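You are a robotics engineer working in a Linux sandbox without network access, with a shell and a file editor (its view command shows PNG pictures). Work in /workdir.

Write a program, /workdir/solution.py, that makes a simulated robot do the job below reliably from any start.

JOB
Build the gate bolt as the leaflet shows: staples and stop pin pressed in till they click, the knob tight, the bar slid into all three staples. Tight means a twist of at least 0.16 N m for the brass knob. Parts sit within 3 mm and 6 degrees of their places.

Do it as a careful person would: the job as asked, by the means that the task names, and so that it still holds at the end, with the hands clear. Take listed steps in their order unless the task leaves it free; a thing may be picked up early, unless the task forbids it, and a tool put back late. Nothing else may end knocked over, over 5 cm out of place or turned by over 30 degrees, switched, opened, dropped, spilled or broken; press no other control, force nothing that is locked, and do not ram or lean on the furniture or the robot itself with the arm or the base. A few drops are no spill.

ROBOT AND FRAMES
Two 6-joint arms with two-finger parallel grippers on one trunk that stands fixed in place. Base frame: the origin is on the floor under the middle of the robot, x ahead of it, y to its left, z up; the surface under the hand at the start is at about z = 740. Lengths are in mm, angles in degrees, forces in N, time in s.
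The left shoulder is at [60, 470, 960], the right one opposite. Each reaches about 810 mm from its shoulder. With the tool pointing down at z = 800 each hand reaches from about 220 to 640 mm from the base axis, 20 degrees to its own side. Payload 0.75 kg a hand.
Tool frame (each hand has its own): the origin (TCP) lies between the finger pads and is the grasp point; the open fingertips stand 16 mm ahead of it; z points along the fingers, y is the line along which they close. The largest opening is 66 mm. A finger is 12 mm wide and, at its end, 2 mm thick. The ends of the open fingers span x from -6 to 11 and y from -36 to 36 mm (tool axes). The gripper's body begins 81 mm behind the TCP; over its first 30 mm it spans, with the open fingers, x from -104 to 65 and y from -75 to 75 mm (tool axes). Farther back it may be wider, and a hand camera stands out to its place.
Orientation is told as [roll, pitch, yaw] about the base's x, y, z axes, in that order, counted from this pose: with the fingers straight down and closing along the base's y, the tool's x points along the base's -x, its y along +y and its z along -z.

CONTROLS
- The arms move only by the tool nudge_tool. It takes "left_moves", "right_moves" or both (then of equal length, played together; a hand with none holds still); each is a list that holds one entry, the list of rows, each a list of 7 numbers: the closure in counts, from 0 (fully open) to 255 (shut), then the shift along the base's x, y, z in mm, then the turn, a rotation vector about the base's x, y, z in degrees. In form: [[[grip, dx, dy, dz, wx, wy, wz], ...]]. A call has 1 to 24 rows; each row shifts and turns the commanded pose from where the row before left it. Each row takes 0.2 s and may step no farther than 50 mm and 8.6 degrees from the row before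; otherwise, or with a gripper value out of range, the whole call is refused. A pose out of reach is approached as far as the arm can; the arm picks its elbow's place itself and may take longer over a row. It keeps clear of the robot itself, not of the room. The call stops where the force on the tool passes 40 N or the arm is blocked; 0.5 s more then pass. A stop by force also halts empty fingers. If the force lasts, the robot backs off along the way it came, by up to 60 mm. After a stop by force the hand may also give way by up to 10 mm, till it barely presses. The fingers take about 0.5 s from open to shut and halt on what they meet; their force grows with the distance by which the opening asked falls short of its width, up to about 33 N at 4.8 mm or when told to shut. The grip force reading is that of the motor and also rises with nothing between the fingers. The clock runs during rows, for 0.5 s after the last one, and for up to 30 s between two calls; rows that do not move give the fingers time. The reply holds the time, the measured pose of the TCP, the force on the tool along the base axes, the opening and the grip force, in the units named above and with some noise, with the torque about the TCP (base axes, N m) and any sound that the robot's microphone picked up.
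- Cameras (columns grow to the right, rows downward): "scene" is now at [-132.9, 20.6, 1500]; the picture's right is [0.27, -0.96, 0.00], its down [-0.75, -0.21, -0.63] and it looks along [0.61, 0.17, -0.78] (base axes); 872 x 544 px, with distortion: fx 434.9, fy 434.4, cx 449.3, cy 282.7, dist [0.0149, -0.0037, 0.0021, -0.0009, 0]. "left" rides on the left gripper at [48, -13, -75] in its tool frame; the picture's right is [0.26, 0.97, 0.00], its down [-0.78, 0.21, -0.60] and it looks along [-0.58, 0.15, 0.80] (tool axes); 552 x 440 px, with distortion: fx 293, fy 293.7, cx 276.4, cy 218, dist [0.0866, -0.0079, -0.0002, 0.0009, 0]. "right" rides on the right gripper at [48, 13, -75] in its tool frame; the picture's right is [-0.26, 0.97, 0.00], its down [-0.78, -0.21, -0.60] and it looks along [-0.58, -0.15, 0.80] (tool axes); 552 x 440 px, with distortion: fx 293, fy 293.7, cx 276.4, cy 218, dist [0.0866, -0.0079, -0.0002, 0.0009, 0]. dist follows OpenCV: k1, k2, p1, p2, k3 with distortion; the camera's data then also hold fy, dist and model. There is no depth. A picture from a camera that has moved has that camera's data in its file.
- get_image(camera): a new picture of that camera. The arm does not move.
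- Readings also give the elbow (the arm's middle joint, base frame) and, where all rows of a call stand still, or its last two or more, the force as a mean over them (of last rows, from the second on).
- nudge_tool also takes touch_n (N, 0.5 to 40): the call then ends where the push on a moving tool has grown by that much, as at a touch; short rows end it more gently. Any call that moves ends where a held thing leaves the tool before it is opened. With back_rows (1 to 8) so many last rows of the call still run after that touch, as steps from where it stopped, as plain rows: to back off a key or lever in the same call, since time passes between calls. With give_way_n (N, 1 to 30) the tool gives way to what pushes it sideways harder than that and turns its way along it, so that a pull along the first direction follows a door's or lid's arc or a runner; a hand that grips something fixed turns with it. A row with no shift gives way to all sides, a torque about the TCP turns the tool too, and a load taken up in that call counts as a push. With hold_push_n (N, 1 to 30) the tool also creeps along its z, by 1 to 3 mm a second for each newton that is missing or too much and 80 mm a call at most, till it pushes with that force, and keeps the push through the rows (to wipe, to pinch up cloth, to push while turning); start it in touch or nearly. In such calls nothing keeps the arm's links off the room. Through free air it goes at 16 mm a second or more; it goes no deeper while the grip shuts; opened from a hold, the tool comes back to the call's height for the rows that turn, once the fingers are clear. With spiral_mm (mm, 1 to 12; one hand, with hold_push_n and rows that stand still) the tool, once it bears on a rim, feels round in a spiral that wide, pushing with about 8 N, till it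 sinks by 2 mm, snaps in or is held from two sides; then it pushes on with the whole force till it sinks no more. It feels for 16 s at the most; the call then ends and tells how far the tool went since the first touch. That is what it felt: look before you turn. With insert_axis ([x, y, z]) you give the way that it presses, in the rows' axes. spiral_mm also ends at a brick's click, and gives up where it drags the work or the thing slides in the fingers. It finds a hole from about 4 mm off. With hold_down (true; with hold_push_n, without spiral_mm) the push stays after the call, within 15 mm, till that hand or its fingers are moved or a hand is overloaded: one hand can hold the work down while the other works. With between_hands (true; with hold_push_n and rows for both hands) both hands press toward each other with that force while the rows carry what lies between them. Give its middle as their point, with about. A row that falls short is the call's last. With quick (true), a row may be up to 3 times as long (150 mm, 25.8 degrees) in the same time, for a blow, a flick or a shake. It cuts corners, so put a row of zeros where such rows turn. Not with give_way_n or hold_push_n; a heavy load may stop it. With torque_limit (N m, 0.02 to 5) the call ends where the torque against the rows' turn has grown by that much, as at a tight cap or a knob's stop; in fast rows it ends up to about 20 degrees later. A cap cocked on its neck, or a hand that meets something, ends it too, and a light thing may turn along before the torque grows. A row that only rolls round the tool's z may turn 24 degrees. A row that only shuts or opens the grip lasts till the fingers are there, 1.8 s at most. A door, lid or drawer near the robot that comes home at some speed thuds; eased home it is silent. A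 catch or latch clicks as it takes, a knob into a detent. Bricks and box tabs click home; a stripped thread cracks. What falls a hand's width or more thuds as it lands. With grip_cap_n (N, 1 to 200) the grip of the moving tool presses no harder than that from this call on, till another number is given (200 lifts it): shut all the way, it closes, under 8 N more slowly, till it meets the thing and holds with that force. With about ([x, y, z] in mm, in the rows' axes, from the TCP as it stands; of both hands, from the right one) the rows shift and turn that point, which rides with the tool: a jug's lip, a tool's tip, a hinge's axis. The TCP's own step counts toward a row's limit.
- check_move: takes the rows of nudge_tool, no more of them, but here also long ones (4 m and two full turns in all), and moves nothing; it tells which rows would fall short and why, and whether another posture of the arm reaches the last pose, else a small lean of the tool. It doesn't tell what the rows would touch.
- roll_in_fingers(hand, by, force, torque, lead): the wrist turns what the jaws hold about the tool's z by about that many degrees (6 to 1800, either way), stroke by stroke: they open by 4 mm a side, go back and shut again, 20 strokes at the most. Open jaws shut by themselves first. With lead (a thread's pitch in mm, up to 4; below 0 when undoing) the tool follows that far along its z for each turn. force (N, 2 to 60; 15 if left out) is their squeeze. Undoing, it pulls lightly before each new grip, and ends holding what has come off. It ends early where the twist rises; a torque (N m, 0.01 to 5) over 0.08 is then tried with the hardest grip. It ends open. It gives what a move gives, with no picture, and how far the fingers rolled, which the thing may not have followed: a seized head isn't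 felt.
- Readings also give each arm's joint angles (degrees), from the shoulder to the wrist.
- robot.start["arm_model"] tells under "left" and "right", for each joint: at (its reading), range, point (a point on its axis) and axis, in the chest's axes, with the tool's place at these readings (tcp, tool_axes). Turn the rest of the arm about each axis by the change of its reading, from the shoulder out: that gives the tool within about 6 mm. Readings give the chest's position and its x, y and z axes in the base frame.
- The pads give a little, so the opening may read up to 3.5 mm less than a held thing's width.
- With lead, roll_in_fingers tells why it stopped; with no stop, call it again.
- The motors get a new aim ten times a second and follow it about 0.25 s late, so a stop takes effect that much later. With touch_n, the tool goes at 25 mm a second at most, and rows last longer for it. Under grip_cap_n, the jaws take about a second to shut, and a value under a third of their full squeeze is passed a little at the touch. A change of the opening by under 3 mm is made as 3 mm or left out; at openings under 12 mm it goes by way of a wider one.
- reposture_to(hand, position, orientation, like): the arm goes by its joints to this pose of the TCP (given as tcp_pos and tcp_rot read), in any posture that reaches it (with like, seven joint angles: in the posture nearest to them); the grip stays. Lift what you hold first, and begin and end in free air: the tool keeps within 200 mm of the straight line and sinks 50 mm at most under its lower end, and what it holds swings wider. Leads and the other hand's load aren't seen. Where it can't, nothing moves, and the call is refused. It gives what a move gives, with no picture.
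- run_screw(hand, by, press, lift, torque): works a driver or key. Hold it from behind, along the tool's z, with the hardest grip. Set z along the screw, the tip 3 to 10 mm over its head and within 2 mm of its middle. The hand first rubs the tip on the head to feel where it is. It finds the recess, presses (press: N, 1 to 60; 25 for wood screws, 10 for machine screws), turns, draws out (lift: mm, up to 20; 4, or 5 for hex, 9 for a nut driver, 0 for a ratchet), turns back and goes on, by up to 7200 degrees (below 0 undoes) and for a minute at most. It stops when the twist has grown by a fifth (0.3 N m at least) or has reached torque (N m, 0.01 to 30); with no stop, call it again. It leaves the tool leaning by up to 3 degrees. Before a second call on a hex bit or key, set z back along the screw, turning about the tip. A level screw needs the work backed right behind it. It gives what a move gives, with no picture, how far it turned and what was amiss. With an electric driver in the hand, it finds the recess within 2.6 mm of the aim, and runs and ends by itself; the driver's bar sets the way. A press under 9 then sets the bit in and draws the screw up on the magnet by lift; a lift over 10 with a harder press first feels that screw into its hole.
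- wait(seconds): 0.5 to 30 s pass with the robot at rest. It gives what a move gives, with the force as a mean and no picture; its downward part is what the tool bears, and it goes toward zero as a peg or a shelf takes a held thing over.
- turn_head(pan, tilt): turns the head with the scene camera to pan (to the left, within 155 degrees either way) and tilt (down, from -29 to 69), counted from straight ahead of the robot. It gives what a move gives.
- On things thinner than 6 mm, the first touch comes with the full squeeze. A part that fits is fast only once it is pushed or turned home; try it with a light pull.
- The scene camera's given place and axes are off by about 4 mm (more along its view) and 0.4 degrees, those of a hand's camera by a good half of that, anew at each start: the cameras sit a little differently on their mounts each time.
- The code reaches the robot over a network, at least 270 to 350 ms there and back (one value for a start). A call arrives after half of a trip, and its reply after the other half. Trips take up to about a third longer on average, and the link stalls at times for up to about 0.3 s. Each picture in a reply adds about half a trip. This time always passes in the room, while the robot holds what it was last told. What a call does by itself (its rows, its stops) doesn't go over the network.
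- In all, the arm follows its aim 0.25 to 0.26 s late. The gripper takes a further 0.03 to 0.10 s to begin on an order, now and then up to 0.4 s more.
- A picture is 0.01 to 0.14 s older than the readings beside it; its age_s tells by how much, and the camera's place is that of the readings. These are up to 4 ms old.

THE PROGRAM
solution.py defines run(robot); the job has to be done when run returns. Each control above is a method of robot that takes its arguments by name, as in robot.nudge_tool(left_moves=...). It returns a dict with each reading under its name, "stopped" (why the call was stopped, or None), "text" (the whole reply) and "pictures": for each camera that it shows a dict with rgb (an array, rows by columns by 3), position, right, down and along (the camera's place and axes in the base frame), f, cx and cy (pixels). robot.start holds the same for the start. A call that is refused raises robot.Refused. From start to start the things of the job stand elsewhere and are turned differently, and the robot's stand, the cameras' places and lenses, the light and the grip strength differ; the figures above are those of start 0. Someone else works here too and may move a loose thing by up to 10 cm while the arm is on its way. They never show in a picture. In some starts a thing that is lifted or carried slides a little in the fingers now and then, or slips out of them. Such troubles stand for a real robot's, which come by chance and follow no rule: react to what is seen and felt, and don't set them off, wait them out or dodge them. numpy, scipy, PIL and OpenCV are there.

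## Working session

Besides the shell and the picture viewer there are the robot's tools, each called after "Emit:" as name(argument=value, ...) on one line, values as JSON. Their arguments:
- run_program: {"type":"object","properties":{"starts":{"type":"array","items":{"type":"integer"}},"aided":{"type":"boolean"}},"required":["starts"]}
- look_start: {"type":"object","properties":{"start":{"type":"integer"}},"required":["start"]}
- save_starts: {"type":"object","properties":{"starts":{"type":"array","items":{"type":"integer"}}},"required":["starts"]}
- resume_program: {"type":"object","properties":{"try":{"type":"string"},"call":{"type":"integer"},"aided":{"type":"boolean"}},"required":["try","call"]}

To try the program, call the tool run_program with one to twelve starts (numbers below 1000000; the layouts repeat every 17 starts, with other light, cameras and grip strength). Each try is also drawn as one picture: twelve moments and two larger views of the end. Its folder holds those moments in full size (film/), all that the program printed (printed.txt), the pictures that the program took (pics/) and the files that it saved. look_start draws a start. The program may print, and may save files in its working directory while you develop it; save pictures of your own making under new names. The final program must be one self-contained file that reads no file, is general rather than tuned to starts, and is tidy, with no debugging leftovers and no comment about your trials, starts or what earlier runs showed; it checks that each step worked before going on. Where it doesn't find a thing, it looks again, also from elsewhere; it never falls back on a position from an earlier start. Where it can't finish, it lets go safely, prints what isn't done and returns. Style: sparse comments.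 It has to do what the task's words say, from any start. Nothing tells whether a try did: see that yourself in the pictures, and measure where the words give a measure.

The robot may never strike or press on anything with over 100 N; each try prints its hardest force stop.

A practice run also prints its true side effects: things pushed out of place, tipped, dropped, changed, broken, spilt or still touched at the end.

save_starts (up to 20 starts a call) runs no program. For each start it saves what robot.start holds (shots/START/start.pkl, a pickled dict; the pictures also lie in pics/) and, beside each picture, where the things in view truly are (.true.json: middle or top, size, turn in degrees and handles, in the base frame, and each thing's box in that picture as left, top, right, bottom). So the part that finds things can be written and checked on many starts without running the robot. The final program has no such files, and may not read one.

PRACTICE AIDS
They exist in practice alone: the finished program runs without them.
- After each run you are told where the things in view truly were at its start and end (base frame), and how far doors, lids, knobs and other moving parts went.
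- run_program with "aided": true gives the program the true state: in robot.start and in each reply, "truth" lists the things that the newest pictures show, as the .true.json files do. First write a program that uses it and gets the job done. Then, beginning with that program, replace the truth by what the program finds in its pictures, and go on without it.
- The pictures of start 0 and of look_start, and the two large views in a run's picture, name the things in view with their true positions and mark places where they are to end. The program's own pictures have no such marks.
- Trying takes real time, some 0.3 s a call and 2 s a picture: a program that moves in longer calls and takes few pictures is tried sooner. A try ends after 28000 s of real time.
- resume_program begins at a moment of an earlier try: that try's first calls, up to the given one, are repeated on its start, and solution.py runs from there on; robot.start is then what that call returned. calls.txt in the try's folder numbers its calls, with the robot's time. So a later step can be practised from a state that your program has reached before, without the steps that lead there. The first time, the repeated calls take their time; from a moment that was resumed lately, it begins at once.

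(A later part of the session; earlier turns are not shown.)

```bash
cd /workdir && cat src/e_arm.py src/f_room.py
```

```text
REACH, EMPTY = 585.0, 1.2
SLACK = np.array([0.26, 0.76, 0.34, 0.1, 0.06, 0.24])
LIMITS = np.array([(-170, -90, 15, -175, 5, -175), (170, 85, 172, 175, 122, 175)])
STIFFNESS = np.array([80, 220, 260, 55, 75, 30]) * RAD


class Trouble(Exception):
    pass


def heard(reply):
    return [line for line in reply['text'].splitlines() if line.startswith('heard')]


class Arm:
    """One arm. Poses given to it and taken from it are true poses, corrected by its calibration."""

    def __init__(self, robot, hand, cal, sounds):
        self.robot, self.hand, self.cal, self.sounds, self.grip = robot, hand, cal, sounds, 0
        self.part = self.hold = self.taken = None
        self.read(robot.start)
        self.aim, self.bias = self.q.copy(), np.zeros(6)

    def read(self, reply):
        self.reply = reply
        tilt = Rotation.from_euler('xyz', reply[self.hand + '_tcp_rot'], degrees=True).as_matrix()
        q = np.delete(np.array(reply[self.hand + '_joint angles'], float), 2)
        self.q = joints_at(self.hand, pose(reply[self.hand + '_tcp_pos'], tilt) @ DOWN, q)
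        self.opening = reply[self.hand + '_opening']
        self.sounds += heard(reply)

    @property
    def tool(self):
        return self.pose_at(self.q)

    @property
    def tip(self):
        return apply(self.tool, TIP)

    def pose_at(self, q):
        return self.cal.base[self.hand] @ forward(self.hand, q + self.cal.of(self.hand)[:6])[0]

    def solve(self, M):
        q = inverse(self.hand, self.cal.unbase[self.hand] @ M)
        return None if q is None else q - self.cal.of(self.hand)[:6]

    def ease(self, *poses):
        """How far the postures stay from the joints' limits and from a straight elbow or wrist, in degrees."""
        least = 90
        for M in poses:
            q = self.solve(M)
            if q is None:
                return -90
            waist, lift, elbow, roll, pitch, spin = q.tolist()
            least = min(least, 120 - abs(waist), 2 * (66 - lift), lift + 60, elbow - 36, 165 - elbow,
                        160 - abs(roll), 1.5 * (pitch - 16), 121 - pitch, 168 - abs(spin))
        return least

    def look(self):
        reply = self.robot.get_image(camera=self.hand)
        self.sounds += heard(reply)
        view = View(reply['pictures'][self.hand])
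        view.camera, view.state = self.hand, joints_at(self.hand, view.told @ inv(MOUNT[self.hand]), self.q)
        view.eye = self.cal.eye(self.hand, view.state)[0]
        view.tool = view.eye @ inv(self.cal.mount(self.hand))
        view.hidden = view.mask(placed(fingers(self.opening), view.tool), 3)
        return view

    def send(self, aims, still=0, **options):
        """Commands a series of joint angles. Returns why the move was stopped, if it was."""
        steps, last = [], self.aim
        for aim in aims:
            poses = [forward(self.hand, q)[0] for q in [last] + self.sweep(aim, last, 45, 8)]
            steps += [np.r_[b[:3, 3] - a[:3, 3], rotvec(b[:3, :3] @ a[:3, :3].T)] for a, b in zip(poses, poses[1:])]
            last = aim
        rows = [[float(self.grip)] + [round(float(x), 3) for x in step] for step in steps + [np.zeros(6)] * still]
        self.aim = last
        for k in range(0, len(rows), 24):
            self.read(self.robot.nudge_tool(**{self.hand + '_moves': [rows[k:k + 24]]}, **options))
            if self.reply['stopped'] or 'out of reach' in self.reply['text']:
                self.aim, self.bias = self.q.copy(), np.zeros(6)
                return self.reply['stopped'] or 'it fell short'

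    def follow(self, path):
        """Each joint is led by its friction slack while it moves. What it then still misses goes into its bias,
        though only in part where it may be noise."""
        points = forward(self.hand, path[-1])[1]
        slack = SLACK * [1, 0.2 + 0.8 * norm((points[3] - points[0])[:2]) / 480, 1, 1, 1, 1]
        lead, last, aims = np.zeros(6), self.q, []
        for q in path:
            step = q - last
            lead = lead + np.clip(abs(step) / 0.05, 0, 1) ** 2 * (np.sign(step) * slack - lead)
            aims.append(q + self.bias + lead)
            last = q
        stopped = self.send(aims + [aims[-1]] * 2 + [path[-1] + self.bias])
        if stopped:
            raise Trouble(f'the {self.hand} arm was stopped: {stopped}')
        miss = path[-1] - self.q
        self.bias = self.bias + miss * (1 - 0.6 * np.exp(-np.mean(miss ** 2) / 0.3 ** 2))

    def line(self, M, step=25, swing=5):
        A = self.tool
        far, turned = gap(A, M)
        n = int(np.ceil(max(far / step, turned / swing, 1)))
        path = [self.solve(between(A, M, t)) for t in np.arange(1, n + 1) / n]
        if any(q is None for q in path):
            raise Trouble('a pose is out of reach')
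        return list(np.unwrap([self.q] + path, axis=0, period=360)[1:])

    def sweep(self, q1, q0=None, step=35, swing=6.5):
        q0 = self.q if q0 is None else q0
        parts = 8 if abs(q1 - q0).max() > 10 else 1
        poses = [forward(self.hand, q0 + (q1 - q0) * t)[0] for t in np.linspace(0, 1, parts + 1)]
        rate = max(max(far / step, turned / swing) for far, turned in map(gap, poses, poses[1:]))
        n = int(np.ceil(max(parts * rate, 1)))
        return [q0 + (q1 - q0) * t for t in np.arange(1, n + 1) / n]

    def raised(self, q, height):
        """The joints for the same pose higher up, drawn in as far as the reach demands."""
        M = shift(z=height) @ self.pose_at(q)
        wrist = apply(M, -HAND * EZ) - shoulder(self.hand)
        M[:3, 3] -= wrist * max(0, 1 - REACH / norm(wrist))
        high = self.solve(M)
        return np.clip(q + wrap(high - q), *LIMITS) if height else q

    def route(self, goal, things):
        """Joint angles that lead to the goal, over the things where need be."""
        X = np.r_[BODY, finger_points(self.opening), apply(self.hold, self.part.skin) if self.part else finger_points(65.9 * (1 - self.grip / 255))]
        room = lambda qs: clearance(spread([self.pose_at(q) for q in qs], X), things)
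        need = min(30, room([self.q]) - 1, room([goal]) - 1)
        best = None
        for rise, fall in ((0, 0), (40, 40), (80, 80), (80, 140), (140, 80), (140, 140), (200, 200)):
            a, b = self.raised(self.q, rise), self.raised(goal, fall)
            middle = self.sweep(b, a)
            path = (self.sweep(a) if rise else []) + middle + (self.sweep(goal, b) if fall else [])
            margin = min(room(path) - need, room(middle) - min(35, 10 + 2.5 * len(middle)))
            if best is None or margin > best[0]:
                best = margin, path
            if margin >= 0:
                break
        return best[1]

    def travel(self, M, things):
        goal = self.solve(M)
        if goal is None:
            raise Trouble('a pose is out of reach')
        self.follow(self.route(goal, things))

    def miss(self, M, point=TIP):
        return np.r_[apply(M, point) - apply(self.tool, point), rotvec(M[:3, :3] @ self.tool[:3, :3].T)]

    def trim(self, M, point, tolerance):
        """The joint angles that bring a point of the tool to its place, moving the stickier joints least."""
        A, points, axes = forward(self.hand, self.q + self.cal.of(self.hand)[:6])
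        J = np.c_[np.cross(axes, apply(A, point) - points) * RAD, axes].T / tolerance[:, None]
        miss, best = self.miss(M, point) / tolerance, None
        for big in itertools.product((0, 1), repeat=3):
            free = np.r_[big, 1, 1, 1]
            step = solve((J * free).T @ (J * free) + 0.1 * np.eye(6), (J * free).T @ miss)
            cost = norm(miss - J @ step) ** 2 + 0.35 * sum(big)
            if best is None or cost < best[0]:
                best = cost, self.q + step
        return best[1]

    def settle(self, M, within, height, point=TIP):
        """Corrects the pose until it is near enough, asking for less with each try."""
        tolerance = np.array([within, within, height, 1.5 * within + 0.3, 1.5 * within + 0.3, within + 0.1])
        for leniency in (1, 1, 1, 1, 1.2, 1.4, 1.6, 1.9, 2.3, 3):
            miss = self.miss(M, point)
            if max(norm(miss[:2]) / within, *abs(miss / tolerance)) < leniency:
                return
            far = norm(miss[:3]) > 4 or norm(miss[3:]) > 3
            self.follow(self.line(M, 8, 3) if far else [self.trim(M, point, tolerance)])
        raise Trouble(f'the {self.hand} hand does not get to its place')

    def lower(self, M, point=TIP, step=2.5):
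        """Goes down to a pose in small, corrected steps until it meets something. Returns how far it stays above."""
        free, stalls = self.bias, 0
        above = -self.miss(M, point)[2]
        while above > 0.4 and stalls < 3:
            self.follow([self.trim(shift(z=max(above - step, -0.5)) @ M, point, np.array([0.6, 0.6, 0.7, 1.2, 1.2, 0.7]))])
            above, before = -self.miss(M, point)[2], above
            stalls = stalls + 1 if before - above < 0.5 else 0
            if before - above > 0.6 * step:
                free = self.bias
        self.relax(free)
        return above

    def glide(self, A, B, step=12):
        """Follows the line from one pose to another in corrected steps."""
        n = int(np.ceil(max(gap(A, B)[0] / step, 1)))
        for t in np.arange(1, n + 1) / n:
            self.follow(self.line(between(A, B, t), 4))

    def shove(self, M, way, length):
        """Pushes along a line from a pose, in ever smaller steps. Returns how far it got."""
        gone = lambda: -self.miss(M)[:3] @ way
        for _ in range(int(length / 6) + 9):
            if length - gone() < 0.6:
                break
            self.follow(self.line(pose(way * (gone() + min(0.6 * (length - gone()) + 0.3, 9))) @ M, 3))
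        return gone()

    def relax(self, bias):
        self.bias = bias
        self.send([self.q + bias], still=1)

    def rise(self, height, back=0):
        self.follow(self.line(self.pose_at(self.raised(self.solve(self.tool @ shift(z=-back)), height)), 12))

    def lean(self, force, point=TIP):
        """The joint offsets that make a point of the tool push with a force."""
        M, points, axes = forward(self.hand, self.q)
        return np.cross(axes, apply(M, point) - points) @ force / 1000 / STIFFNESS

    def open_to(self, width):
        grip, self.grip = self.grip, float(np.clip(255 * (1 - width / 65.9), 0, 255))
        if grip != self.grip or abs(self.opening - width) > 3:
            self.send([], still=3)


class Thing:
    """`lying` is its usual pose on a point of the table and `odd` lists the others.
    `carry` lists grips to move it with, `mount` those to build it in with."""

    def __init__(self, name, shape, lying=np.eye(4), carry=(), mount=None, odd=()):
        self.name, self.lying, self.odd, self.pose = name, lying, list(odd), lying
        self.carry, self.mount, self.mark = carry, mount or carry, None
        self.reshape(shape)

    def reshape(self, shape):
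        self.shape = shape
        solids = [X for X, material in shape if material not in ('hole', 'steel')]
        self.lo, self.hi = np.array([X.min(0) for X in solids]), np.array([X.max(0) for X in solids])
        self.middle = (self.lo.min(0) + self.hi.max(0)) / 2
        self.radius, self.corners = norm(self.hi.max(0) - self.middle), np.concatenate(solids)
        self.skin = np.concatenate([lattice(*np.c_[lo, hi].ravel(), 12) for lo, hi in zip(self.lo, self.hi)])

    @property
    def centre(self):
        return apply(self.pose, self.middle)

    @property
    def solid(self):
        return placed(self.shape, self.pose)

    def at(self, M):
        other = copy.copy(self)
        other.pose = M
        return other

    def showing(self, M):
        """Its shape as it shows in a pose. Steep faces of the bar mirror the table and give no edge."""
        if self.name != 'bar':
            return self.shape
        return BAR[0 if M[2, 2] > 0.35 else 2:] + [FLANKS[s] for s in FLANKS if s * M[2, 1] > 0.35]

    def distance(self, X, horizon=60):
        X = X[norm(X - self.centre, axis=1) < self.radius + horizon]
        if not len(X):
            return horizon
        X = apply(inv(self.pose), X)[:, None]
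        out = np.maximum(self.lo - X, X - self.hi)
        return min(horizon, (norm(np.maximum(out, 0), axis=2) + np.minimum(out.max(2), 0)).min())


def spread(poses, X):
    poses = np.reshape(poses, (-1, 4, 4))
    return (np.einsum('pij,nj->pni', poses[:, :3, :3], X) + poses[:, None, :3, 3]).reshape(-1, 3)


def finger_points(opening):
    return np.concatenate([FINGER * [1, s, 1] + [0, s * opening / 2, 0] for s in (1, -1)])


def clearance(X, things, table=True):
    return min([X[:, 2].min() - TABLE if table else 60] + [thing.distance(X) for thing in things])


def grasp(point, approach, closing):
    """The tool's pose with the ends of the fingers at a point."""
    z = np.asarray(approach, float) / norm(approach)
    y = closing - z * (z @ closing)
    R = np.c_[np.cross(y, z), y, z] / [norm(y), norm(y), 1]
    return pose(point - R @ TIP, R)


def aimed(hand, point, distance, yaw, lean, tilt):
    """The tool's pose at which its camera sees a point just beyond the fingertips."""
    camera = MOUNT[hand][:3, 3]
    ray = 0.25 * EX - camera / norm(camera)
    R = rot(yaw * EZ) @ rot(lean * EX) @ rot(tilt * EY) @ DOWN[:3, :3]
    return pose(point - R @ (camera + ray * distance / norm(ray)), R)


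Grip = collections.namedtuple('Grip', 'pose width opening weight')


def grips(point, down, across, width, tilts, gaps=(8, 4.5), weight=1.0, rise=0.0):
    """Grips across a part. A leaning tool is set higher by `rise` times the sine of its lean."""
    return [Grip(grasp(point - down * rise * abs(np.sin(tilt * RAD)), rot(across * tilt) @ down, across * sign), width,
                 min(width + 2 * gap, 65.9), weight * (1 - abs(tilt) / 70) * (1 if gap == gaps[0] else 0.8))
            for tilt in tilts for sign in (1, -1) for gap in gaps]


def slanted(point, width):
    """The grip on a lying part that leaves the hand clear of the board once the part stands upright."""
    approach = rot(40 * EY) @ EX
    return [Grip(grasp(point, approach, np.cross(EX, approach)), width, width + 2 * gap, weight) for gap, weight in ((8, 1), (4.5, 0.8))]


def plate_grips(x, across, width):
    return grips((x, 0, 1), -EZ, across, width, (0, 8, -8, 16, -16, 24, -24), (8,), 1 - abs(x) / 25, 4.9)


def bar_grips(x):
    return grips((x, 0, -1.5), -EZ, EY, 18, (0, 10, -10, 20, -20, 30, -30), (7, 4.5), rise=4.9)


def on_side(height, middle):
    return shift(z=height) @ turn(y=90) @ shift(z=-middle)


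def small_grips(*spots):
    return [grip for point, across, width, weight in spots for grip in grips(point, EX, across, width, LEANS, weight=weight, rise=3)]


LEANS = (0, 12, -12, 24, -24, 36, -36, 48, -48)
KINDS = {thing.name: thing for thing in (
    Thing('board', BOARD, shift(z=BOARD_H)),
    Thing('rack', RACK),
    Thing('rest', REST),
    Thing('back plate', BACK, carry=[grip for x in (0, 10, -10) for grip in plate_grips(x, EY, 54)]),
    Thing('keeper plate', KEEPER, carry=plate_grips(0, EY, 54) + plate_grips(0, EX, 52)),
    Thing('bar', BAR, shift(z=6), bar_grips(0), odd=[shift(z=9) @ turn(x=90)]),
    Thing('knob', KNOB, on_side(13, 12.8), small_grips(((7.5, 0, 21), EY, 26, 1), ((5, 0, 3), EY, 15, 0.5), ((3, 0, 12.8), EZ, 39.6, 0.3)),
          slanted((2.5, 0, 18.5), 26), [shift(z=32.6) @ DOWN]),
    Thing('staple', STAPLE, on_side(7, 1.1),
          small_grips(((4.5, 0, 8), EY, 32, 1), ((4, 0, 15.7), EZ, 5, 0.5), ((4, 13, 6), EY, 6, 0.45), ((4, -13, 6), EY, 6, 0.45)),
          slanted((0, 0, 9), 32), [shift(z=18.2) @ DOWN, shift(z=16) @ turn(x=90)]),
    Thing('pin', PIN, on_side(8, 5), small_grips(((5, 0, 9), EY, 16, 1), ((4, 0, -6.5), EY, 5.7, 0.45), ((3, 0, 5), EZ, 34, 0.3)),
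          slanted((2, 0, 9), 16), [shift(z=22) @ DOWN]))}
ROBOT = Thing('robot', [(box(0, 188, -700, 700, 700, 842), 'metal')] + [(box(0, 203, y - 90, y + 90, 700, 900), 'metal') for y in (-470, 470)])
MIDWAY = Thing('midway', [(box(270, 450, -90, 90, TABLE, TABLE + 20), 'green')])


def best_of(options, bound, exact):
    """The option whose exact merit is highest and above zero. `bound` is a quick upper limit of that merit."""
    top, choice = 0, None
    for limit, option in sorted(((bound(option), option) for option in options), key=lambda pair: -pair[0]):
        if limit <= top:
            break
        merit = min(limit, exact(option))
        if merit > top:
            top, choice = merit, option
    return choice


def leeway(M, opening, things):
    """How much room the hand has at a pose and on its way down to it. Zero is the least that will do."""
    tips = clearance(spread([shift(z=z) @ M for z in (3, 12)], finger_points(opening)), things, table=False)
    return min(3 * (tips - 2), clearance(spread([M, shift(z=30) @ M], BODY), things) - 7)
```

```bash
cd /workdir && cat src/h_find.py src/i_survey.py
```

```text
# What each kind is told by: material, step and range of the turns tried, size of a map cell, width of the rim compared with it.
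LOOKS = {'board': ('wood', 6, 180, 4, 14), 'rack': ('wood', 6, 180, 4, 14), 'rest': ('wood', 6, 180, 3, 9),
         'back plate': ('steel', 8, 180, 3, 10), 'bar': ('steel', 4, 180, 3, 10), 'keeper plate': ('steel', 10, 180, 3, 10),
         'knob': ('brass', 20, 360, 2, 7), 'staple': ('metal', 15, 360, 2, 6), 'pin': ('metal', 20, 360, 2, 6)}
WOOD, LEANING, SMALL = ('board', 'rack', 'rest'), ('back plate', 'keeper plate', 'bar'), ('staple', 'pin')
FLAT, ROUGH = np.array([(5, 5, 0.5, 0.3, 0.3, 6), (8, 8, 1.5, 0.3, 0.3, 8)])
SURE = {'back plate': 0.58, 'keeper plate': 0.58, 'bar': 0.6, 'knob': 0.5, 'staple': 0.36, 'pin': 0.35}


def level_grid(middle, half, cell):
    x, y = np.meshgrid(*[middle[k] + cell * np.arange(-(half[k] // cell), half[k] // cell + 1) for k in (0, 1)], indexing='ij')
    return np.stack([x, y, np.full_like(x, middle[2], float)], -1)


def matches(view, thing, middle, half, count=1, fine=1.0, lying=None):
    """The likeliest poses of a thing that lies within `half` of a point of a surface, by how it stands out from its rim."""
    material, step, span, cell, rim = LOOKS[thing.name]
    cell, lying = cell * fine, thing.lying if lying is None else lying
    size = int((thing.radius + rim + 12) / cell)
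    level = middle[2] + apply(lying, thing.middle)[2]
    grid = level_grid((*middle[:2], level), np.add(half, size * cell), cell)
    uv = view.project(grid)
    seen = ~covered(view.hidden, uv.reshape(-1, 2)).reshape(grid.shape[:2])
    if not seen.any():
        return []
    image = sample(view.maps[material], uv)
    around = [cv2.blur(a.astype(np.float32), (15, 15)) for a in (image * seen, seen)]
    image = np.where(seen, image, (around[0] + 0.02 * np.median(image[seen])) / (around[1] + 0.02)).astype(np.float32)
    eye, scores, yaws = view.eye[:3, 3], [], np.arange(0, span, step)
    for yaw in yaws:
        whole, inside = np.zeros((2, 2 * size + 1, 2 * size + 1), np.uint8)
        for X, kind in placed(thing.shape, pose(middle, (0, 0, yaw)) @ lying):
            X = eye + (X - eye) * ((level - eye[2]) / (X[:, 2:] - eye[2]))
            hull = cv2.convexHull(((X - middle)[:, 1::-1] / cell + size).astype(np.float32))[:, 0]
            paint(whole, hull)
            if kind != 'hole':
                paint(inside, hull, int(material != 'wood' or kind == 'wood'))
        ring = cv2.dilate(whole, cv2.getStructuringElement(cv2.MORPH_ELLIPSE, (2 * int(rim / cell) + 1,) * 2)) - whole
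        scores.append(cv2.matchTemplate(image, (inside / inside.sum() - ring / ring.sum()).astype(np.float32), cv2.TM_CCORR))
    best, yaw, spots = np.max(scores, 0), yaws[np.argmax(scores, 0)], grid[size:-size, size:-size]
    best[~seen[size:-size, size:-size]] = 0
    found = []
    for _ in range(count):
        k = np.unravel_index(np.argmax(best), best.shape)
        found.append((float(best[k]), pose((*spots[k][:2], middle[2]), (0, 0, yaw[k])) @ lying))
        best[norm(spots - spots[k], axis=2) < 22] = 0
    return found


def table_and_leaflet(view):
    """The outline of the table top, and the leaflet that stands on it."""
    def hull(mask, size, share, inset=0):
        mask = cv2.morphologyEx(mask.astype(np.uint8), cv2.MORPH_OPEN, np.ones((size, size)))
        blobs = cv2.findContours(mask, cv2.RETR_EXTERNAL, cv2.CHAIN_APPROX_NONE)[0]
        if not blobs:
            raise Trouble('the table and the leaflet are not in sight')
        least = share * max(map(cv2.contourArea, blobs))
        inside = np.zeros(mask.shape, np.uint8)
        paint(inside, cv2.convexHull(np.concatenate([blob for blob in blobs if cv2.contourArea(blob) >= least]))[:, 0])
        return cv2.erode(inside, np.ones((2 * inset + 1,) * 2), borderValue=0) > 0

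    grid = level_grid((550, 0, TABLE), (320, 860), 4)
    green, steel, light = (sample(view.maps[name], view.project(grid)) for name in ('green', 'steel', 'light'))
    green = cv2.blur(green, (5, 5)) > 0.5 * np.percentile(green[:, 130:300], 65)
    light -= np.median(light[green])
    top, safe = (hull(green & (light > -1), 15, 0.1, inset) for inset in (0, 5))
    outline = grid[safe][cv2.convexHull(grid[safe][:, :2].astype(np.float32), returnPoints=False)[:, 0]]
    sheet = grid[hull(top & (steel > 0.6) & (light > -0.3) & (grid[..., 0] > 560), 2, 1)]
    foot = min((turn(z=yaw) for yaw in range(-30, 31)), key=lambda M: np.ptp(np.percentile(sheet @ M[:3, 0], (0, 12))))
    X = apply(inv(foot), sheet)
    X = X[X[:, 0] < X[:, 0].min() + 25]
    y0, y1 = X[:, 1].min() - 10, X[:, 1].max() + 10
    leaflet = Thing('leaflet', [(box(0, 60, y0, y1, 0, 120), 'paper'), (box(20, 140, y0, y1, 120, 275), 'paper')])
    return outline, leaflet.at(foot @ shift(X[:, 0].min(), 0, TABLE))


def spot(view, thing, middle, half):
    """The best fit of a large thing among its likeliest places."""
    likely = matches(view, thing, np.add(middle, (0, 0, 7 * (thing.name in LEANING))), half, 3 if thing.name == 'rest' else 1)
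    doubt = ROUGH * [1, 1, 3 if thing.name in LEANING else 1, 1, 1, 1]
    return max((fit([view], thing.shape, M @ turn(z=yaw), doubt, FINE) for _, M in likely for yaw in (0, 180)), key=lambda found: found.score)


def lookalikes(thing, M):
    if thing.name == 'bar':
        return [M @ turn(z=yaw) @ turn(x=roll) for yaw in (0, 180) for roll in ((0, 25, -25, 45, -45) if M[2, 2] > 0.9 else (0,))]
    yaws = {'back plate': (0,), 'keeper plate': (0, 90)}.get(thing.name, (0, 180, 25, -25))
    return [nudged(M @ pose(thing.middle), np.r_[0, 0, 0, 0, 0, yaw]) @ pose(-thing.middle) for yaw in yaws]


def search(views, thing, supports=(), reach=26):
    """The best fit of a thing near where it is taken to be: in any posture, on the table or on one of the supports."""
    leans = supports or thing.name in LEANING
    doubt = [10, 10, 6, 12, 12, 12] if leans else [10, 10, 1, 0.5, 0.5, 15]
    starts = [(1, thing.pose)]
    for level in {TABLE} | {apply(support.pose, support.hi[0])[2] for support in supports}:
        for weight, lying in [(1, thing.lying)] + [(0.85, lying) for lying in thing.odd]:
            for _, M in matches(views[0], thing, (*thing.centre[:2], level), (reach, reach), 1, 0.5, lying):
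                starts += [(weight, start) for start in lookalikes(thing, M)]
    fits = [(weight, fit(views, thing.showing(M), M, doubt)) for weight, M in starts]
    return max(fits, key=lambda pair: pair[0] * pair[1].score)[1]


PARKED = {hand: shift(250, -480 * SIDE[hand], 1050) @ DOWN for hand in SIDE}
MIDDLE, HALF = np.array([470, 50, TABLE]), (220, 680)


class Survey:
    """Keeps track of where everything is."""

    def __init__(self, robot):
        self.robot, self.cal, self.random, self.sounds = robot, Calibration(), np.random.default_rng(0), []
        self.arms = self.left, self.right = [Arm(robot, hand, self.cal, self.sounds) for hand in SIDE]
        self.builder = self.left
        self.things, self.lost, self.board, self.table = [ROBOT], [], None, None

    def named(self, name):
        return [thing for thing in self.things if thing.name == name]

    def besides(self, thing):
        return [other for other in self.things if other is not thing]

    def park(self, arm):
        if gap(arm.tool, PARKED[arm.hand])[0] > 60:
            arm.travel(PARKED[arm.hand], self.things)

    def use(self, arm):
        self.park(self.right if arm is self.left else self.left)
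        return arm

    def nearer_arm(self, point):
        if norm((point - shoulder(self.builder.hand))[:2]) < 640:
            return self.builder
        return self.left if point[1] > 0 else self.right

    def overview(self):
        for arm in self.arms:
            self.park(arm)
        view = View(self.robot.get_image(camera='scene')['pictures']['scene'])
        view.camera, view.state, view.eye = 'scene', view.told, self.cal.eye('scene', view.told)[0]
        return view.without([(apply(arm.tool, np.r_[BODY, finger_points(66)]), 'metal') for arm in self.arms], 6)

    def headroom(self, M):
        X = spread(M, np.r_[BODY, finger_points(66)])
        return min(clearance(X, self.things) - 30, X[:, 2].min() - TABLE - 55)

    def look_from(self, arm, M):
        if M is None:
            raise Trouble('there is no place to look from')
        self.use(arm).open_to(66)
        arm.travel(M, self.things)
        return arm.look()

    def view_of(self, arm, point, distances=(190, 230, 290, 360), unlike=()):
        """A picture of a point, from as nearly above as the arm allows and from another side than the views in `unlike`."""
        def bound(M):
            ease = arm.ease(M)
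            if ease <= 0:
                return ease
            sight = point - apply(M, MOUNT[arm.hand][:3, 3])
            novelty = min([30] + [angle(sight, point - view.eye[:3, 3]) for view in unlike]) / 30
            return (min(ease, 12) * novelty * (distances[0] / norm(sight)) ** 1.5 * (1 - angle(sight, -EZ) / 100)
                    / (1 + norm(arm.solve(M) - arm.q) / 600))

        poses = [aimed(arm.hand, point, d, yaw, lean, tilt)
                 for yaw in range(0, 360, 30) for lean in (0, 20, -20) for tilt in range(-45, 46, 15) for d in distances]
        return self.look_from(arm, best_of(poses, bound, self.headroom))

    def telling_view(self, arm, things):
        """The view of one of the things that tells most about the arm's errors, and how much that is."""
        options = []
        for _ in range(900):
            thing = things[self.random.integers(len(things))]
            x, distance, *angles = self.random.uniform((-60, 170, -180, -30, -55), (60, 340, 180, 30, 55))
            point = apply(thing.pose, thing.middle + x * EX)
            M = aimed(arm.hand, point, distance, *angles)
            if arm.ease(M) > 8 and angle(point - apply(M, MOUNT[arm.hand][:3, 3]), -EZ) < 55:
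                options.append((self.cal.surprise(arm.hand, arm.solve(M), thing.mark) * (1 - distance / 1000), thing, M))
        return best_of(options, lambda option: option[0], lambda option: 100 * self.headroom(option[2]))

    def sight_mark(self, view, thing):
        """Fits a thing in a view whose camera is still in doubt, and learns from it."""
        guess = thing.pose if thing.mark is None else self.cal.mark(thing.mark)
        if thing.mark is None:
            starts = [M @ turn(z=yaw) for M in (matches(view, thing, [*guess[:2, 3], TABLE], (70, 70))[0][1], guess) for yaw in (0, 180)]
            doubt = np.diag([10, 10, 6, 2, 2, 3]) ** 2
        else:
            starts, doubt = [guess], self.cal.expect(view, thing.mark)
        fits = []
        while len(fits) < 20 and (not fits or len(fits) % len(starts) or max(found.score for found in fits) < 0.82):
            M = starts[len(fits) % len(starts)]
            start = nudged(M, self.random.multivariate_normal(np.zeros(6), doubt) * (len(fits) >= len(starts)))
            fits.append(fit([view], thing.shape, M, [30, 30, 30, 8, 8, 8], WIDE if len(fits) or doubt[0, 0] > 9 else NEAR, start))
        found = max(fits, key=lambda found: found.score)
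        if found.score < 0.7 or found.count < 90:
            return False
        if thing.mark is None:
            thing.mark = self.cal.new_mark(pose((*found.pose[:2, 3], TABLE), (0, 0, heading(found.pose[:, 0]))) @ thing.lying)
        else:
            miss = np.r_[found.pose[:3, 3] - guess[:3, 3], rotvec(found.pose[:3, :3] @ guess[:3, :3].T)]
            if miss @ solve(doubt + inv(found.weight + 1e-6 * np.eye(6)), miss) > 70:
                return False
        self.cal.add(view, thing.mark, found)
        thing.pose = self.cal.mark(thing.mark)
        return True

    def calibrate(self, arm, things, count):
        for thing in things:
            views = []
            while thing.mark is None:
                if len(views) == 3:
                    raise Trouble(f'the {thing.name} is not where it was')
                views.append(self.view_of(arm, thing.centre, (290, 340, 400), views))
                self.sight_mark(views[-1], thing)
        misses = 0
        while count:
            choice = self.telling_view(arm, things)
            if choice is None or misses == 3:
                raise Trouble(f'the {arm.hand} camera does not see the {things[0].name} as expected')
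            seen = self.sight_mark(self.look_from(arm, choice[2]), choice[1])
            count, misses = count - seen, 0 if seen else misses + 1
        for thing in things:
            thing.pose = self.cal.mark(thing.mark)

    def bare(self, view, things, wood=True):
        """The view with the things, or just their darker pieces, and all beyond the table hidden."""
        view = view.without([piece for thing in things if thing is not ROBOT for piece in thing.solid if wood or piece[1] != 'wood'], 4)
        view.hidden |= 1 - cv2.erode(view.mask([(self.table, 'green')]), np.ones((5, 5), np.uint8))
        return view

    def lay_out(self, view):
        """Takes the places of the larger things from the scene camera's view."""
        self.table, leaflet = table_and_leaflet(view)
        self.things = [ROBOT, leaflet] + [thing for thing in self.things if thing.mark is not None]
        for name in ('board', 'rack', 'rest', 'back plate', 'bar', 'keeper plate', 'knob'):
            if not self.named(name):
                known = [thing for thing in self.things if thing.name != 'rest']
                self.things.append(KINDS[name].at(spot(self.bare(view, known), KINDS[name], MIDDLE, HALF).pose))
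        self.board = self.named('board')[0]

    def survey(self):
        self.robot.turn_head(pan=5, tilt=55)
        self.cal.__init__()
        self.things, self.lost = [ROBOT], []
        self.lay_out(self.overview())
        rack = self.named('rack')[0]
        self.calibrate(self.left, [self.board], 6)
        self.calibrate(self.right, [rack, self.board], 7)
        view = self.overview()
        for thing in (self.board, rack):
            self.sight_mark(view, thing)
        self.lay_out(view.seen_from(self.cal.eye('scene', view.told)[0]))
        self.lost = [KINDS[name].at(rack.pose @ KINDS[name].lying) for name in ('staple', 'staple', 'staple', 'pin')]

    def examine(self, guess, others):
        """What lies at the place of a guess, as two views of a hand camera show it."""
        arm, views = self.nearer_arm(guess.centre), []
        supports = [thing for thing in others if thing.name in WOOD and thing.distance(apply(guess.pose, guess.skin)) < 15]
        near = [thing for thing in others if thing.distance(guess.centre[None], 200) < 200]
        for _ in range(2):
            views.append(self.view_of(arm, guess.centre, unlike=views))
        for thing in supports:
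            found = fit([view.without(guess.solid) for view in views], thing.shape, thing.pose, FLAT / (1 if thing.mark is None else 2))
            if found.score > 0.5:
                thing.pose = found.pose
        views = [view.without([piece for thing in near if thing.name not in WOOD for piece in thing.solid]) for view in views]
        best, top = None, 0
        for name in SMALL if guess.name in SMALL else (guess.name,):
            kind = KINDS[name]
            found = search(views, kind.at(guess.pose if name == guess.name else pose((*guess.centre[:2], TABLE)) @ kind.lying), supports)
            seen = kind.at(found.pose)
            if found.score > max(SURE[name], top) and found.count > 60:
                if name not in SMALL or np.mean([view.contrast(seen.solid) for view in views]) > 0.4:
                    best, top = seen, found.score
        return best

    def lookouts(self, point):
        """Views in which to look for something last known at a point, each with the area it covers and whether to leave out the wood."""
        wide = lambda p: (self.view_of(self.nearer_arm(p), p, (300, 350, 420)), p, (170, 170))
        views = [wide(np.r_[point[:2], TABLE])]
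        yield *views[0], True
        views.append((self.overview(), MIDDLE, HALF))
        yield *views[1], True
        for view in views:
            yield *view, False
        for p in sorted(level_grid(MIDDLE - 20 * EX, (150, 600), 150).reshape(-1, 3), key=lambda p: norm(p - point)):
            yield *wide(p), True

    def seek(self):
        """Looks for the lost parts until all are found."""
        tried, lookouts = [], self.lookouts(self.lost[-1].centre) if self.lost else ()
        for view, middle, half, wood in lookouts:
            clues = [(score, KINDS[name].at(M)) for name in sorted({part.name for part in self.lost})
                     for score, M in matches(self.bare(view, self.things, wood), KINDS[name], middle, half, 5) if score > 0.33]
            for _, guess in sorted(clues, key=lambda clue: -clue[0]):
                if any(norm(guess.centre - point) < reach for point, reach in tried):
                    continue
                seen = self.examine(guess, self.things)
                tried.append((seen.centre, seen.radius + 10) if seen else (guess.centre, 14))
                part = next((part for part in self.lost if seen and part.name == seen.name), None)
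                if part and all(norm(seen.centre - other.centre) > 12 for other in self.named(part.name)):
                    part.pose = seen.pose
                    self.lost.remove(part)
                    self.things.append(part)
                if not self.lost:
                    return
        if self.lost:
            raise Trouble(f'the {self.lost[0].name} is nowhere to be seen')

    def locate(self, part):
        seen = self.examine(part, self.besides(part))
        if seen and seen.name == part.name:
            part.pose = seen.pose
        else:
            self.things.remove(part)
            self.lost.append(part)
            self.seek()

    def confirm(self, view, part):
        found = fit([view], part.showing(part.pose), part.pose, FLAT)
        if found.score < SURE[part.name] - 0.08:
            raise Trouble(f'the {part.name} has moved')
        part.pose = found.pose

    def see_board(self, *views):
        found = fit(views, self.board.shape, self.board.pose, [2, 2, 0.6, 0.15, 0.15, 0.6])
        if found.score < 0.4:
            raise Trouble('the board has moved')
        self.board.pose = found.pose

    def find_board(self, arm, views=0):
        self.board.mark = None
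        self.calibrate(arm, [self.board], views)

    def review(self):
        """Checks with the scene camera that the wooden things are still where they were."""
        view = self.overview()
        for thing in [thing for thing in self.things if thing.name in WOOD]:
            clear = self.bare(view, [other for other in self.besides(thing) if other.name != 'rest'])
            stayed, found = fit([clear], thing.shape, thing.pose, ROUGH, FINE), spot(clear, thing, (*thing.centre[:2], TABLE), (130, 130))
            M = min((found.pose, found.pose @ turn(z=180)), key=lambda M: gap(M, thing.pose)[1])
            if found.score > stayed.score - 0.03 and max(gap(M, thing.pose) / np.array([10, 4])) > 1:
                thing.pose = M
                if thing is self.board:
                    self.find_board(self.builder, 2)
```

```bash
cd /workdir && cat src/j_job.py src/k_board.py
```

```text
def plain_grips(part):
    """Grips from above on a part as it happens to lie, and how to set it down so that it falls onto its usual side."""
    X, found = apply(part.pose, part.corners), []
    for axis, askew in itertools.product(part.pose[:3, :3].T, (0, 20, -20)):
        across = rot(askew * EZ) @ np.r_[axis[:2], 0] / (norm(axis[:2]) + 1e-9)
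        width = np.ptp(X @ across)
        if norm(axis[:2]) > 0.6 and width < 50:
            point = np.r_[part.centre[:2], max(part.centre[2] - 2, X[:, 2].max() - 11)]
            found += [grip._replace(pose=inv(part.pose) @ grip.pose)
                      for grip in grips(point, -EZ, across, width, LEANS, (6, 3.5), 0.4 - width / 250 - abs(askew) / 200, 3)]
    up = part.lying[:3, :3] @ part.pose[2, :3]
    tilt, axis = angle(up, EZ), np.cross(up, EZ)
    landing = pose(r=axis / (norm(axis) + 1e-9) * min(tilt, max(tilt - 42, 15))) @ part.lying
    return found, shift(z=1 - apply(landing, part.corners)[:, 2].min()) @ landing


class Handling(Survey):
    """One arm builds. The other only brings things within its reach."""

    def see_hold(self, arm, view):
        """Measures how the part sits in the fingers. They keep it centred, but it can slide and swing between them."""
        M, tips = view.tool @ arm.hold, view.tool @ pose(TIP)
        A = adjoint(pose(tips[:3, 3] - M[:3, 3], tips[:3, :3]))
        found = fit([view], arm.part.shape, M, A @ np.diag([1.5, 0.4, 1.5, 1, 3, 1]) ** 2 @ A.T)
        if found.score < 0.3:
            raise Trouble(f'the {arm.part.name} has slid in the fingers')
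        arm.hold = inv(view.tool) @ found.pose

    def reach_down(self, arm, G):
        arm.settle(shift(z=14) @ G, 1.5, 3)
        if arm.lower(shift(z=1) @ G, step=4.5) > 1.5:
            raise Trouble('something is in the way of the fingers')
        arm.settle(G, 1.0, 0.8)

    def pick(self, arm, part, grip, landing):
        self.use(arm).open_to(grip.opening)
        arm.travel(shift(z=38) @ part.pose @ grip.pose, self.things)
        self.confirm(arm.look(), part)
        G = part.pose @ grip.pose
        self.reach_down(arm, G)
        off = untwist(pose(-TIP) @ inv(arm.tool) @ G @ pose(TIP)) * [1, 0, 1, 0, 1, 0]
        arm.open_to(0)
        if not max(grip.width - 4.5 if landing is part.lying else 0, EMPTY) < arm.opening < grip.width + 2:
            raise Trouble(f'the grip on the {part.name} failed')
        arm.part, arm.hold = part, pose(TIP) @ twist(off) @ pose(-TIP) @ inv(grip.pose)
        arm.taken = grip, landing
        self.things.remove(part)
        arm.rise(35)

    def release(self, arm):
        part, arm.part = arm.part, None
        part.pose = arm.tool @ arm.hold
        self.things.append(part)
        arm.open_to(arm.opening + 9)

    def put_down(self, arm, place):
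        part, G = arm.part, place @ arm.taken[1] @ inv(arm.hold)
        arm.travel(shift(z=25) @ G, self.things)
        arm.settle(shift(z=5) @ G, 2, 2)
        arm.lower(G)
        self.release(arm)
        part.pose = place @ part.lying
        arm.rise(35)

    def seatings(self, part, seats):
        """The pairs of grip and seat with which the builder can put a part in, each with its merit."""
        arm, others, found = self.builder, self.besides(part), []
        for grip, seat in itertools.product(part.mount, seats):
            G = shift(z=4) @ self.board.pose @ seat @ grip.pose
            ease = min(arm.ease(G, shift(z=30) @ G), 18)
            if ease > 0:
                found.append((min(ease, leeway(G, grip.width + 8, others)), grip, seat))
        return [option for option in found if option[0] > 0]

    def plan_mount(self, part, seatings):
        """The seating whose grip also takes the part from where it lies."""
        return best_of(seatings, lambda o: o[1].weight * min(o[0], self.builder.ease(part.pose @ o[1].pose) - 2),
                       lambda o: o[1].weight * leeway(part.pose @ o[1].pose, o[1].opening, self.besides(part)))

    def takes(self, part):
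        """The ways to take a part with either arm: their merit, the arm, the grip and the pose in which to set it down."""
        plain, landing = plain_grips(part)
        options = [(grip, part.lying) for grip in part.carry] + [(grip, landing) for grip in plain]
        found = []
        for arm, (grip, landing) in itertools.product(self.arms, options):
            ease = min(arm.ease(part.pose @ grip.pose), 16)
            if ease > 0:
                found.append((min(ease, leeway(part.pose @ grip.pose, grip.opening, self.besides(part))), arm, grip, landing))
        return sorted((take for take in found if take[0] > 0), key=lambda take: -take[0] * take[2].weight)[:16]

    def plan_move(self, part, takes, ready=(), keep_free=()):
        """One of the takes and a free place on the table, if `ready` grips are given a place where the builder can use one."""
        others = self.besides(part)
        near = lambda arm, x, y: abs(x + 1j * y - flat(shoulder(arm.hand))) < 720
        places = [pose((x, y, TABLE), (0, 0, yaw)) for x in range(295, 600, 22) for y in range(-594, 595, 22)
                  if any(near(take[1], x, y) for take in takes) and (near(self.builder, x, y) or not ready) for yaw in range(0, 360, 30)]
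        usable = lambda M: [(self.builder.ease(M @ grip.pose) - 4, grip) for grip in ready]
        places = [(M, max([min(ease, 16) for ease, _ in usable(M @ part.lying)], default=16)) for M in places]
        places = [place for place in places if place[1] > 0]

        @functools.cache
        def room(k):
            M = places[k][0] @ part.lying
            X = apply(M, part.skin)
            free = min(clearance(X, [*others, *keep_free], table=False) - 12, X[:, 0].min() - 270)
            if free <= 0 or not ready:
                return free
            return min(free, max(leeway(M @ grip.pose, grip.opening, others) for ease, grip in usable(M) if ease > 0))

        def weight(grip, k):
            return grip.weight / (1 + gap(places[k][0], part.pose)[0] / 2000)

        def bound(option):
            (merit, arm, grip, landing), k = option
            return weight(grip, k) * min(merit, places[k][1], arm.ease(places[k][0] @ landing @ grip.pose))

        def exact(option):
            (_, _, grip, landing), k = option
            return room(k) if room(k) <= 0 else weight(grip, k) * min(room(k), leeway(places[k][0] @ landing @ grip.pose, grip.width + 9, others))

        choice = best_of(itertools.product(takes, range(len(places))), bound, exact)
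        return choice and (*choice[0][1:], places[choice[1]][0])

    def move(self, part, ready, keep_free=()):
        """Lays a part where it suits the `ready` grips, or else nearer to the builder, or else just off the ground to keep free."""
        takes = self.takes(part)
        if not takes:
            raise Trouble(f'the fingers find no hold on the {part.name}')
        plan = self.plan_move(part, takes, ready, keep_free)
        if not plan and all(take[1] is not self.builder for take in takes):
            plan = self.plan_move(part, takes, part.carry[:20:2], keep_free)
        if not plan and keep_free:
            plan = self.plan_move(part, takes, (), keep_free)
        if plan:
            arm, grip, landing, place = plan
            self.pick(arm, part, grip, landing)
            self.put_down(arm, place)
        return bool(plan)

    def make_room(self, part):
        """Takes another part away from where both arms reach."""
        inside = [other for other in self.besides(part) if other.carry and MIDWAY.distance(apply(other.pose, other.skin)) < 10]
        for other in sorted(inside, key=lambda other: norm(other.centre - MIDWAY.centre)):
            self.locate(other)
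            if self.takes(other) and self.move(other, other.mount[:2], [MIDWAY]):
                return
        raise Trouble(f'there is no room for the {part.name}')

    def seat_of(self, part, seats):
        """The seat in which a part stands, perhaps not yet all the way down."""
        for seat in seats:
            off = untwist(inv(self.board.pose @ seat) @ part.pose)
            upright = norm(off[3:]) < (4 if part.name in LEANING else 14)
            if upright and norm(off[:2]) < 3 and off[2] < (2.5 if part.name in LEANING else 9):
                return seat

    def fetch(self, part, seats, done):
        """Takes a part in the builder's hand, if need be after laying it elsewhere. Returns the seat that suits the grip,
        or nothing if the part turns out to be in one of the places in `done`."""
        seatings = sorted(self.seatings(part, seats), key=lambda option: -option[0] * option[1].weight)
        if not seatings:
            raise Trouble(f'the place of the {part.name} is out of reach')
        for _ in range(8):
            self.locate(part)
            if self.seat_of(part, done) is not None:
                return None
            plan = self.plan_mount(part, seatings)
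            if plan:
                self.pick(self.builder, part, plan[1], part.lying)
                return plan[2]
            if not self.move(part, list({id(grip): grip for _, grip, _ in seatings}.values())[:3]):
                self.make_room(part)
        raise Trouble(f'there is no good grip on the {part.name}')

    def let_go(self, arm):
        """Leaves a hand empty and clear of the things: what it still holds is laid on the table."""
        arm.send([], still=3)
        part = arm.part
        if part and arm.opening > EMPTY:
            arm.rise(30)
            part.pose = arm.tool @ arm.hold
            plan = self.plan_move(part, [(16, arm, *arm.taken)])
            if not plan:
                raise Trouble(f'there is no room to lay the {part.name} down')
            self.put_down(arm, plan[3])
        elif part:
            part.pose, arm.part = pose((*(arm.tool @ arm.hold)[:2, 3], TABLE)) @ part.lying, None
            self.lost.append(part)
        if arm.tip[2] < TABLE + 85:
            if arm.opening > EMPTY:
                arm.open_to(arm.opening + 9)
            arm.rise(45)


# Places along the board's axis where the builder works, and how far from its shoulder they may be:
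# with the board across its line of sight, and with the board in that line.
STATIONS = np.array([(-10, 575, 620), (102, 575, 620), (2, 560, 560), (-163, 570, 620), (-180, 600, 630), (PIN_X, 610, 610),
                     (-55, 535, 690), (35, 535, 690), (102, 535, 690)], float)
EDGE = np.unique(lattice(-150, 150, -58, 58, 0, 1, 15)[:, :2], axis=0) @ (1, 1j)
EDGE = EDGE[(abs(EDGE.real) == 150) | (abs(EDGE.imag) == 58)]
PEGS = np.array([x + 1j * y for x in (PEG_X[0], PEG_X[-1]) for y in (-PEG_Y, PEG_Y)])
PASSAGE = np.array([300 - 60j, 300, 300 + 60j, 350 - 50j, 350, 350 + 50j, 410])
DRAG_RADIUS = 125.0
Pull = collections.namedtuple('Pull', 'hand peg way track')


def footprint(thing):
    """A function that gives the distances of points from the rectangle that a thing covers."""
    (x, y), size, yaw = cv2.minAreaRect(apply(thing.pose, thing.corners)[:, :2].astype(np.float32))

    def distance(z):
        z = (z - complex(x, y)) * np.exp(-1j * yaw * RAD)
        return np.hypot(np.maximum(abs(z.real) - size[0] / 2, 0), np.maximum(abs(z.imag) - size[1] / 2, 0))
    return distance


def shortfall(hand, centre, axis, leaflet):
    """By how much the board's place misses what an arm needs to do the whole job. Below zero, there is that much to spare."""
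    z = centre[:, None] + axis[:, None] * STATIONS[:, 0] - flat(shoulder(hand))
    along = abs((z / axis[:, None]).real) / abs(z)
    far = abs(z) - STATIONS[:, 1] - (STATIONS[:, 2] - STATIONS[:, 1]) * along ** np.where(STATIONS[:, 2] < 690, 2, 1)
    room = np.array([25, 95, 140, 95]) - leaflet(centre[:, None] + axis[:, None] * np.array([-260, -170, 0, 110]))
    return np.c_[far, 340 - abs(z), 300 * (along[:, -3:] - 0.85), room].max(1)


def plan_pulls(hand, board, things):
    """The cheapest series of pulls on the pegs that brings the board to an arm: its cost, the pulls and the parts in their way."""
    others = [thing for thing in things if thing is not board and thing is not ROBOT]
    prints = [footprint(thing) for thing in others]
    leaflet = prints[[thing.name for thing in others].index('leaflet')]
    centre, axis = np.array([flat(board.pose[:, 3])]), np.array([flat(board.pose[:, 0])])
    if shortfall(hand, centre, axis, leaflet)[0] < 0:
        return 0, [], []
    margins = [min(16, distance(centre + axis * EDGE).min() - 1.5) for distance in prints]
    fixed = np.array([not thing.carry for thing in others])
    beam, best = [(0, centre[0], axis[0], np.zeros(len(others), bool), [])], None
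    for _ in range(4):
        moves = [(node, puller, peg, way) for node in beam for puller in SIDE for peg in PEGS for way in np.exp(2j * np.pi * np.arange(16) / 16)
                 if abs(node[1] + node[2] * peg - flat(shoulder(puller))) < 665]
        if not moves:
            break
        cost, centre, axis, met = (np.array([move[0][k] for move in moves]) for k in range(4))
        base, peg, way = np.array([(flat(shoulder(puller)), peg, 12 * way) for _, puller, peg, way in moves]).T
        alive, track, nodes = np.ones(len(moves), bool), [], []
        for n in range(1, 19):
            lever = axis * peg
            axis = axis * np.exp(1j * (lever.conj() * way).imag / (DRAG_RADIUS ** 2 + abs(lever) ** 2))
            centre = centre + lever + way - axis * peg
            track.append((centre, axis))
            edge = centre[:, None] + axis[:, None] * EDGE
            met = met | np.array([distance(edge).min(1) < max(margin, 0.5) for distance, margin in zip(prints, margins)]).T
            alive &= ~met[:, fixed].any(1) & (edge.real.min(1) > 262) & (abs(centre + axis * peg - base) < 665)
            total, short = cost + 1 + n / 25 + 0.7 * met.sum(1), shortfall(hand, centre, axis, leaflet) + 14
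            z = (PASSAGE - centre[:, None]) / axis[:, None]
            barred = ((abs(z.real) < 185) & (abs(z.imag) < 93)).mean(1)
            rank = total + np.maximum(short, 0) / 20 + np.maximum(short, -20) / 40 + 3 * barred ** 2
            nodes += [(rank[k], short[k], n, k, total[k] - 0.7 * met[k].sum(), centre[k], axis[k], met[k]) for k in np.flatnonzero(alive)]
        beam, seen = [], set()
        for rank, short, n, k, spent, c, a, hit in sorted(nodes, key=lambda node: node[0]):
            cell = (round(c.real / 35), round(c.imag / 35), round(np.angle(a) / 0.2))
            if (short < 0 and (not best or rank < best[0])) or (cell not in seen and len(beam) < 30):
                node, puller, grabbed, towards = moves[k]
                pulls = node[4] + [Pull(puller, grabbed, 12 * n * towards, [(cs[k], axes[k]) for cs, axes in track[:n]])]
                if short < 0 and (not best or rank < best[0]):
                    best = rank, pulls, [thing for thing, h in zip(others, hit) if h]
                beam.append((spent, c, a, hit, pulls))
                seen.add(cell)
        if best and best[0] < min(node[0] for node in beam) + 1:
            break
    return best


class Staging(Handling):
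    """Brings the board within the builder's reach."""

    def board_at(self, centre, axis):
        return self.board.at(pose((centre.real, centre.imag, TABLE), (0, 0, np.angle(axis) / RAD)) @ self.board.lying)

    def choose_builder(self):
        def cost(arm):
            plan = plan_pulls(arm.hand, self.board, self.things)
            far = [part for part in self.things if part.carry and abs(flat(part.centre - shoulder(arm.hand))) > 600]
            return (plan[0] if plan else 100) + sum(1.8 if part.name in LEANING else 0.5 for part in far)
        self.builder = min(self.arms, key=cost)

    def pull(self, pull):
        arm, way = self.arms[pull.hand == 'right'], shift(pull.way.real, pull.way.imag)
        peg = lambda: apply(self.board.pose, (pull.peg.real, pull.peg.imag, 1.5))
        outward = heading(peg() + way[:3, 3] / 2 - shoulder(arm.hand))
        options = [grip for yaw in (90, 60, 120) for grip in grips(peg(), -EZ, rot((outward + yaw) * EZ) @ EX, 6, LEANS, (8,), rise=4.9)]
        grip = best_of(options, lambda grip: grip.weight * min(arm.ease(grip.pose, way @ grip.pose), 14),
                       lambda grip: grip.weight * (6 + min(leeway(M, grip.opening, self.besides(self.board)) for M in (grip.pose, way @ grip.pose))))
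        if grip is None:
            raise Trouble('the board is out of reach')
        G = inv(self.board.pose) @ grip.pose
        self.use(arm).open_to(grip.opening)
        arm.travel(shift(z=38) @ grip.pose, self.things)
        self.see_board(arm.look())
        G = self.board.pose @ G
        self.reach_down(arm, G)
        arm.open_to(0)
        if not EMPTY < arm.opening < 8:
            raise Trouble('the grip on the peg failed')
        self.board.mark = None
        arm.glide(G, way @ G, 25)
        self.board.pose = self.board_at(*pull.track[-1]).pose
        arm.open_to(grip.opening)
        arm.rise(40)
        self.find_board(arm)

    def bring_board(self):
        for _ in range(12):
            plan = plan_pulls(self.builder.hand, self.board, self.things)
            if not plan:
                break
            _, pulls, in_the_way = plan
            if not pulls:
                return self.calibrate(self.builder, [self.board], 4)
            lane = [self.board_at(*state) for pull in pulls for state in pull.track[::-3]]
            for part in in_the_way:
                self.locate(part)
                if not self.move(part, part.mount[:2], lane):
                    raise Trouble(f'there is no room for the {part.name}')
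            if not in_the_way:
                self.pull(pulls[0])
        raise Trouble('the board cannot be brought within reach')
```

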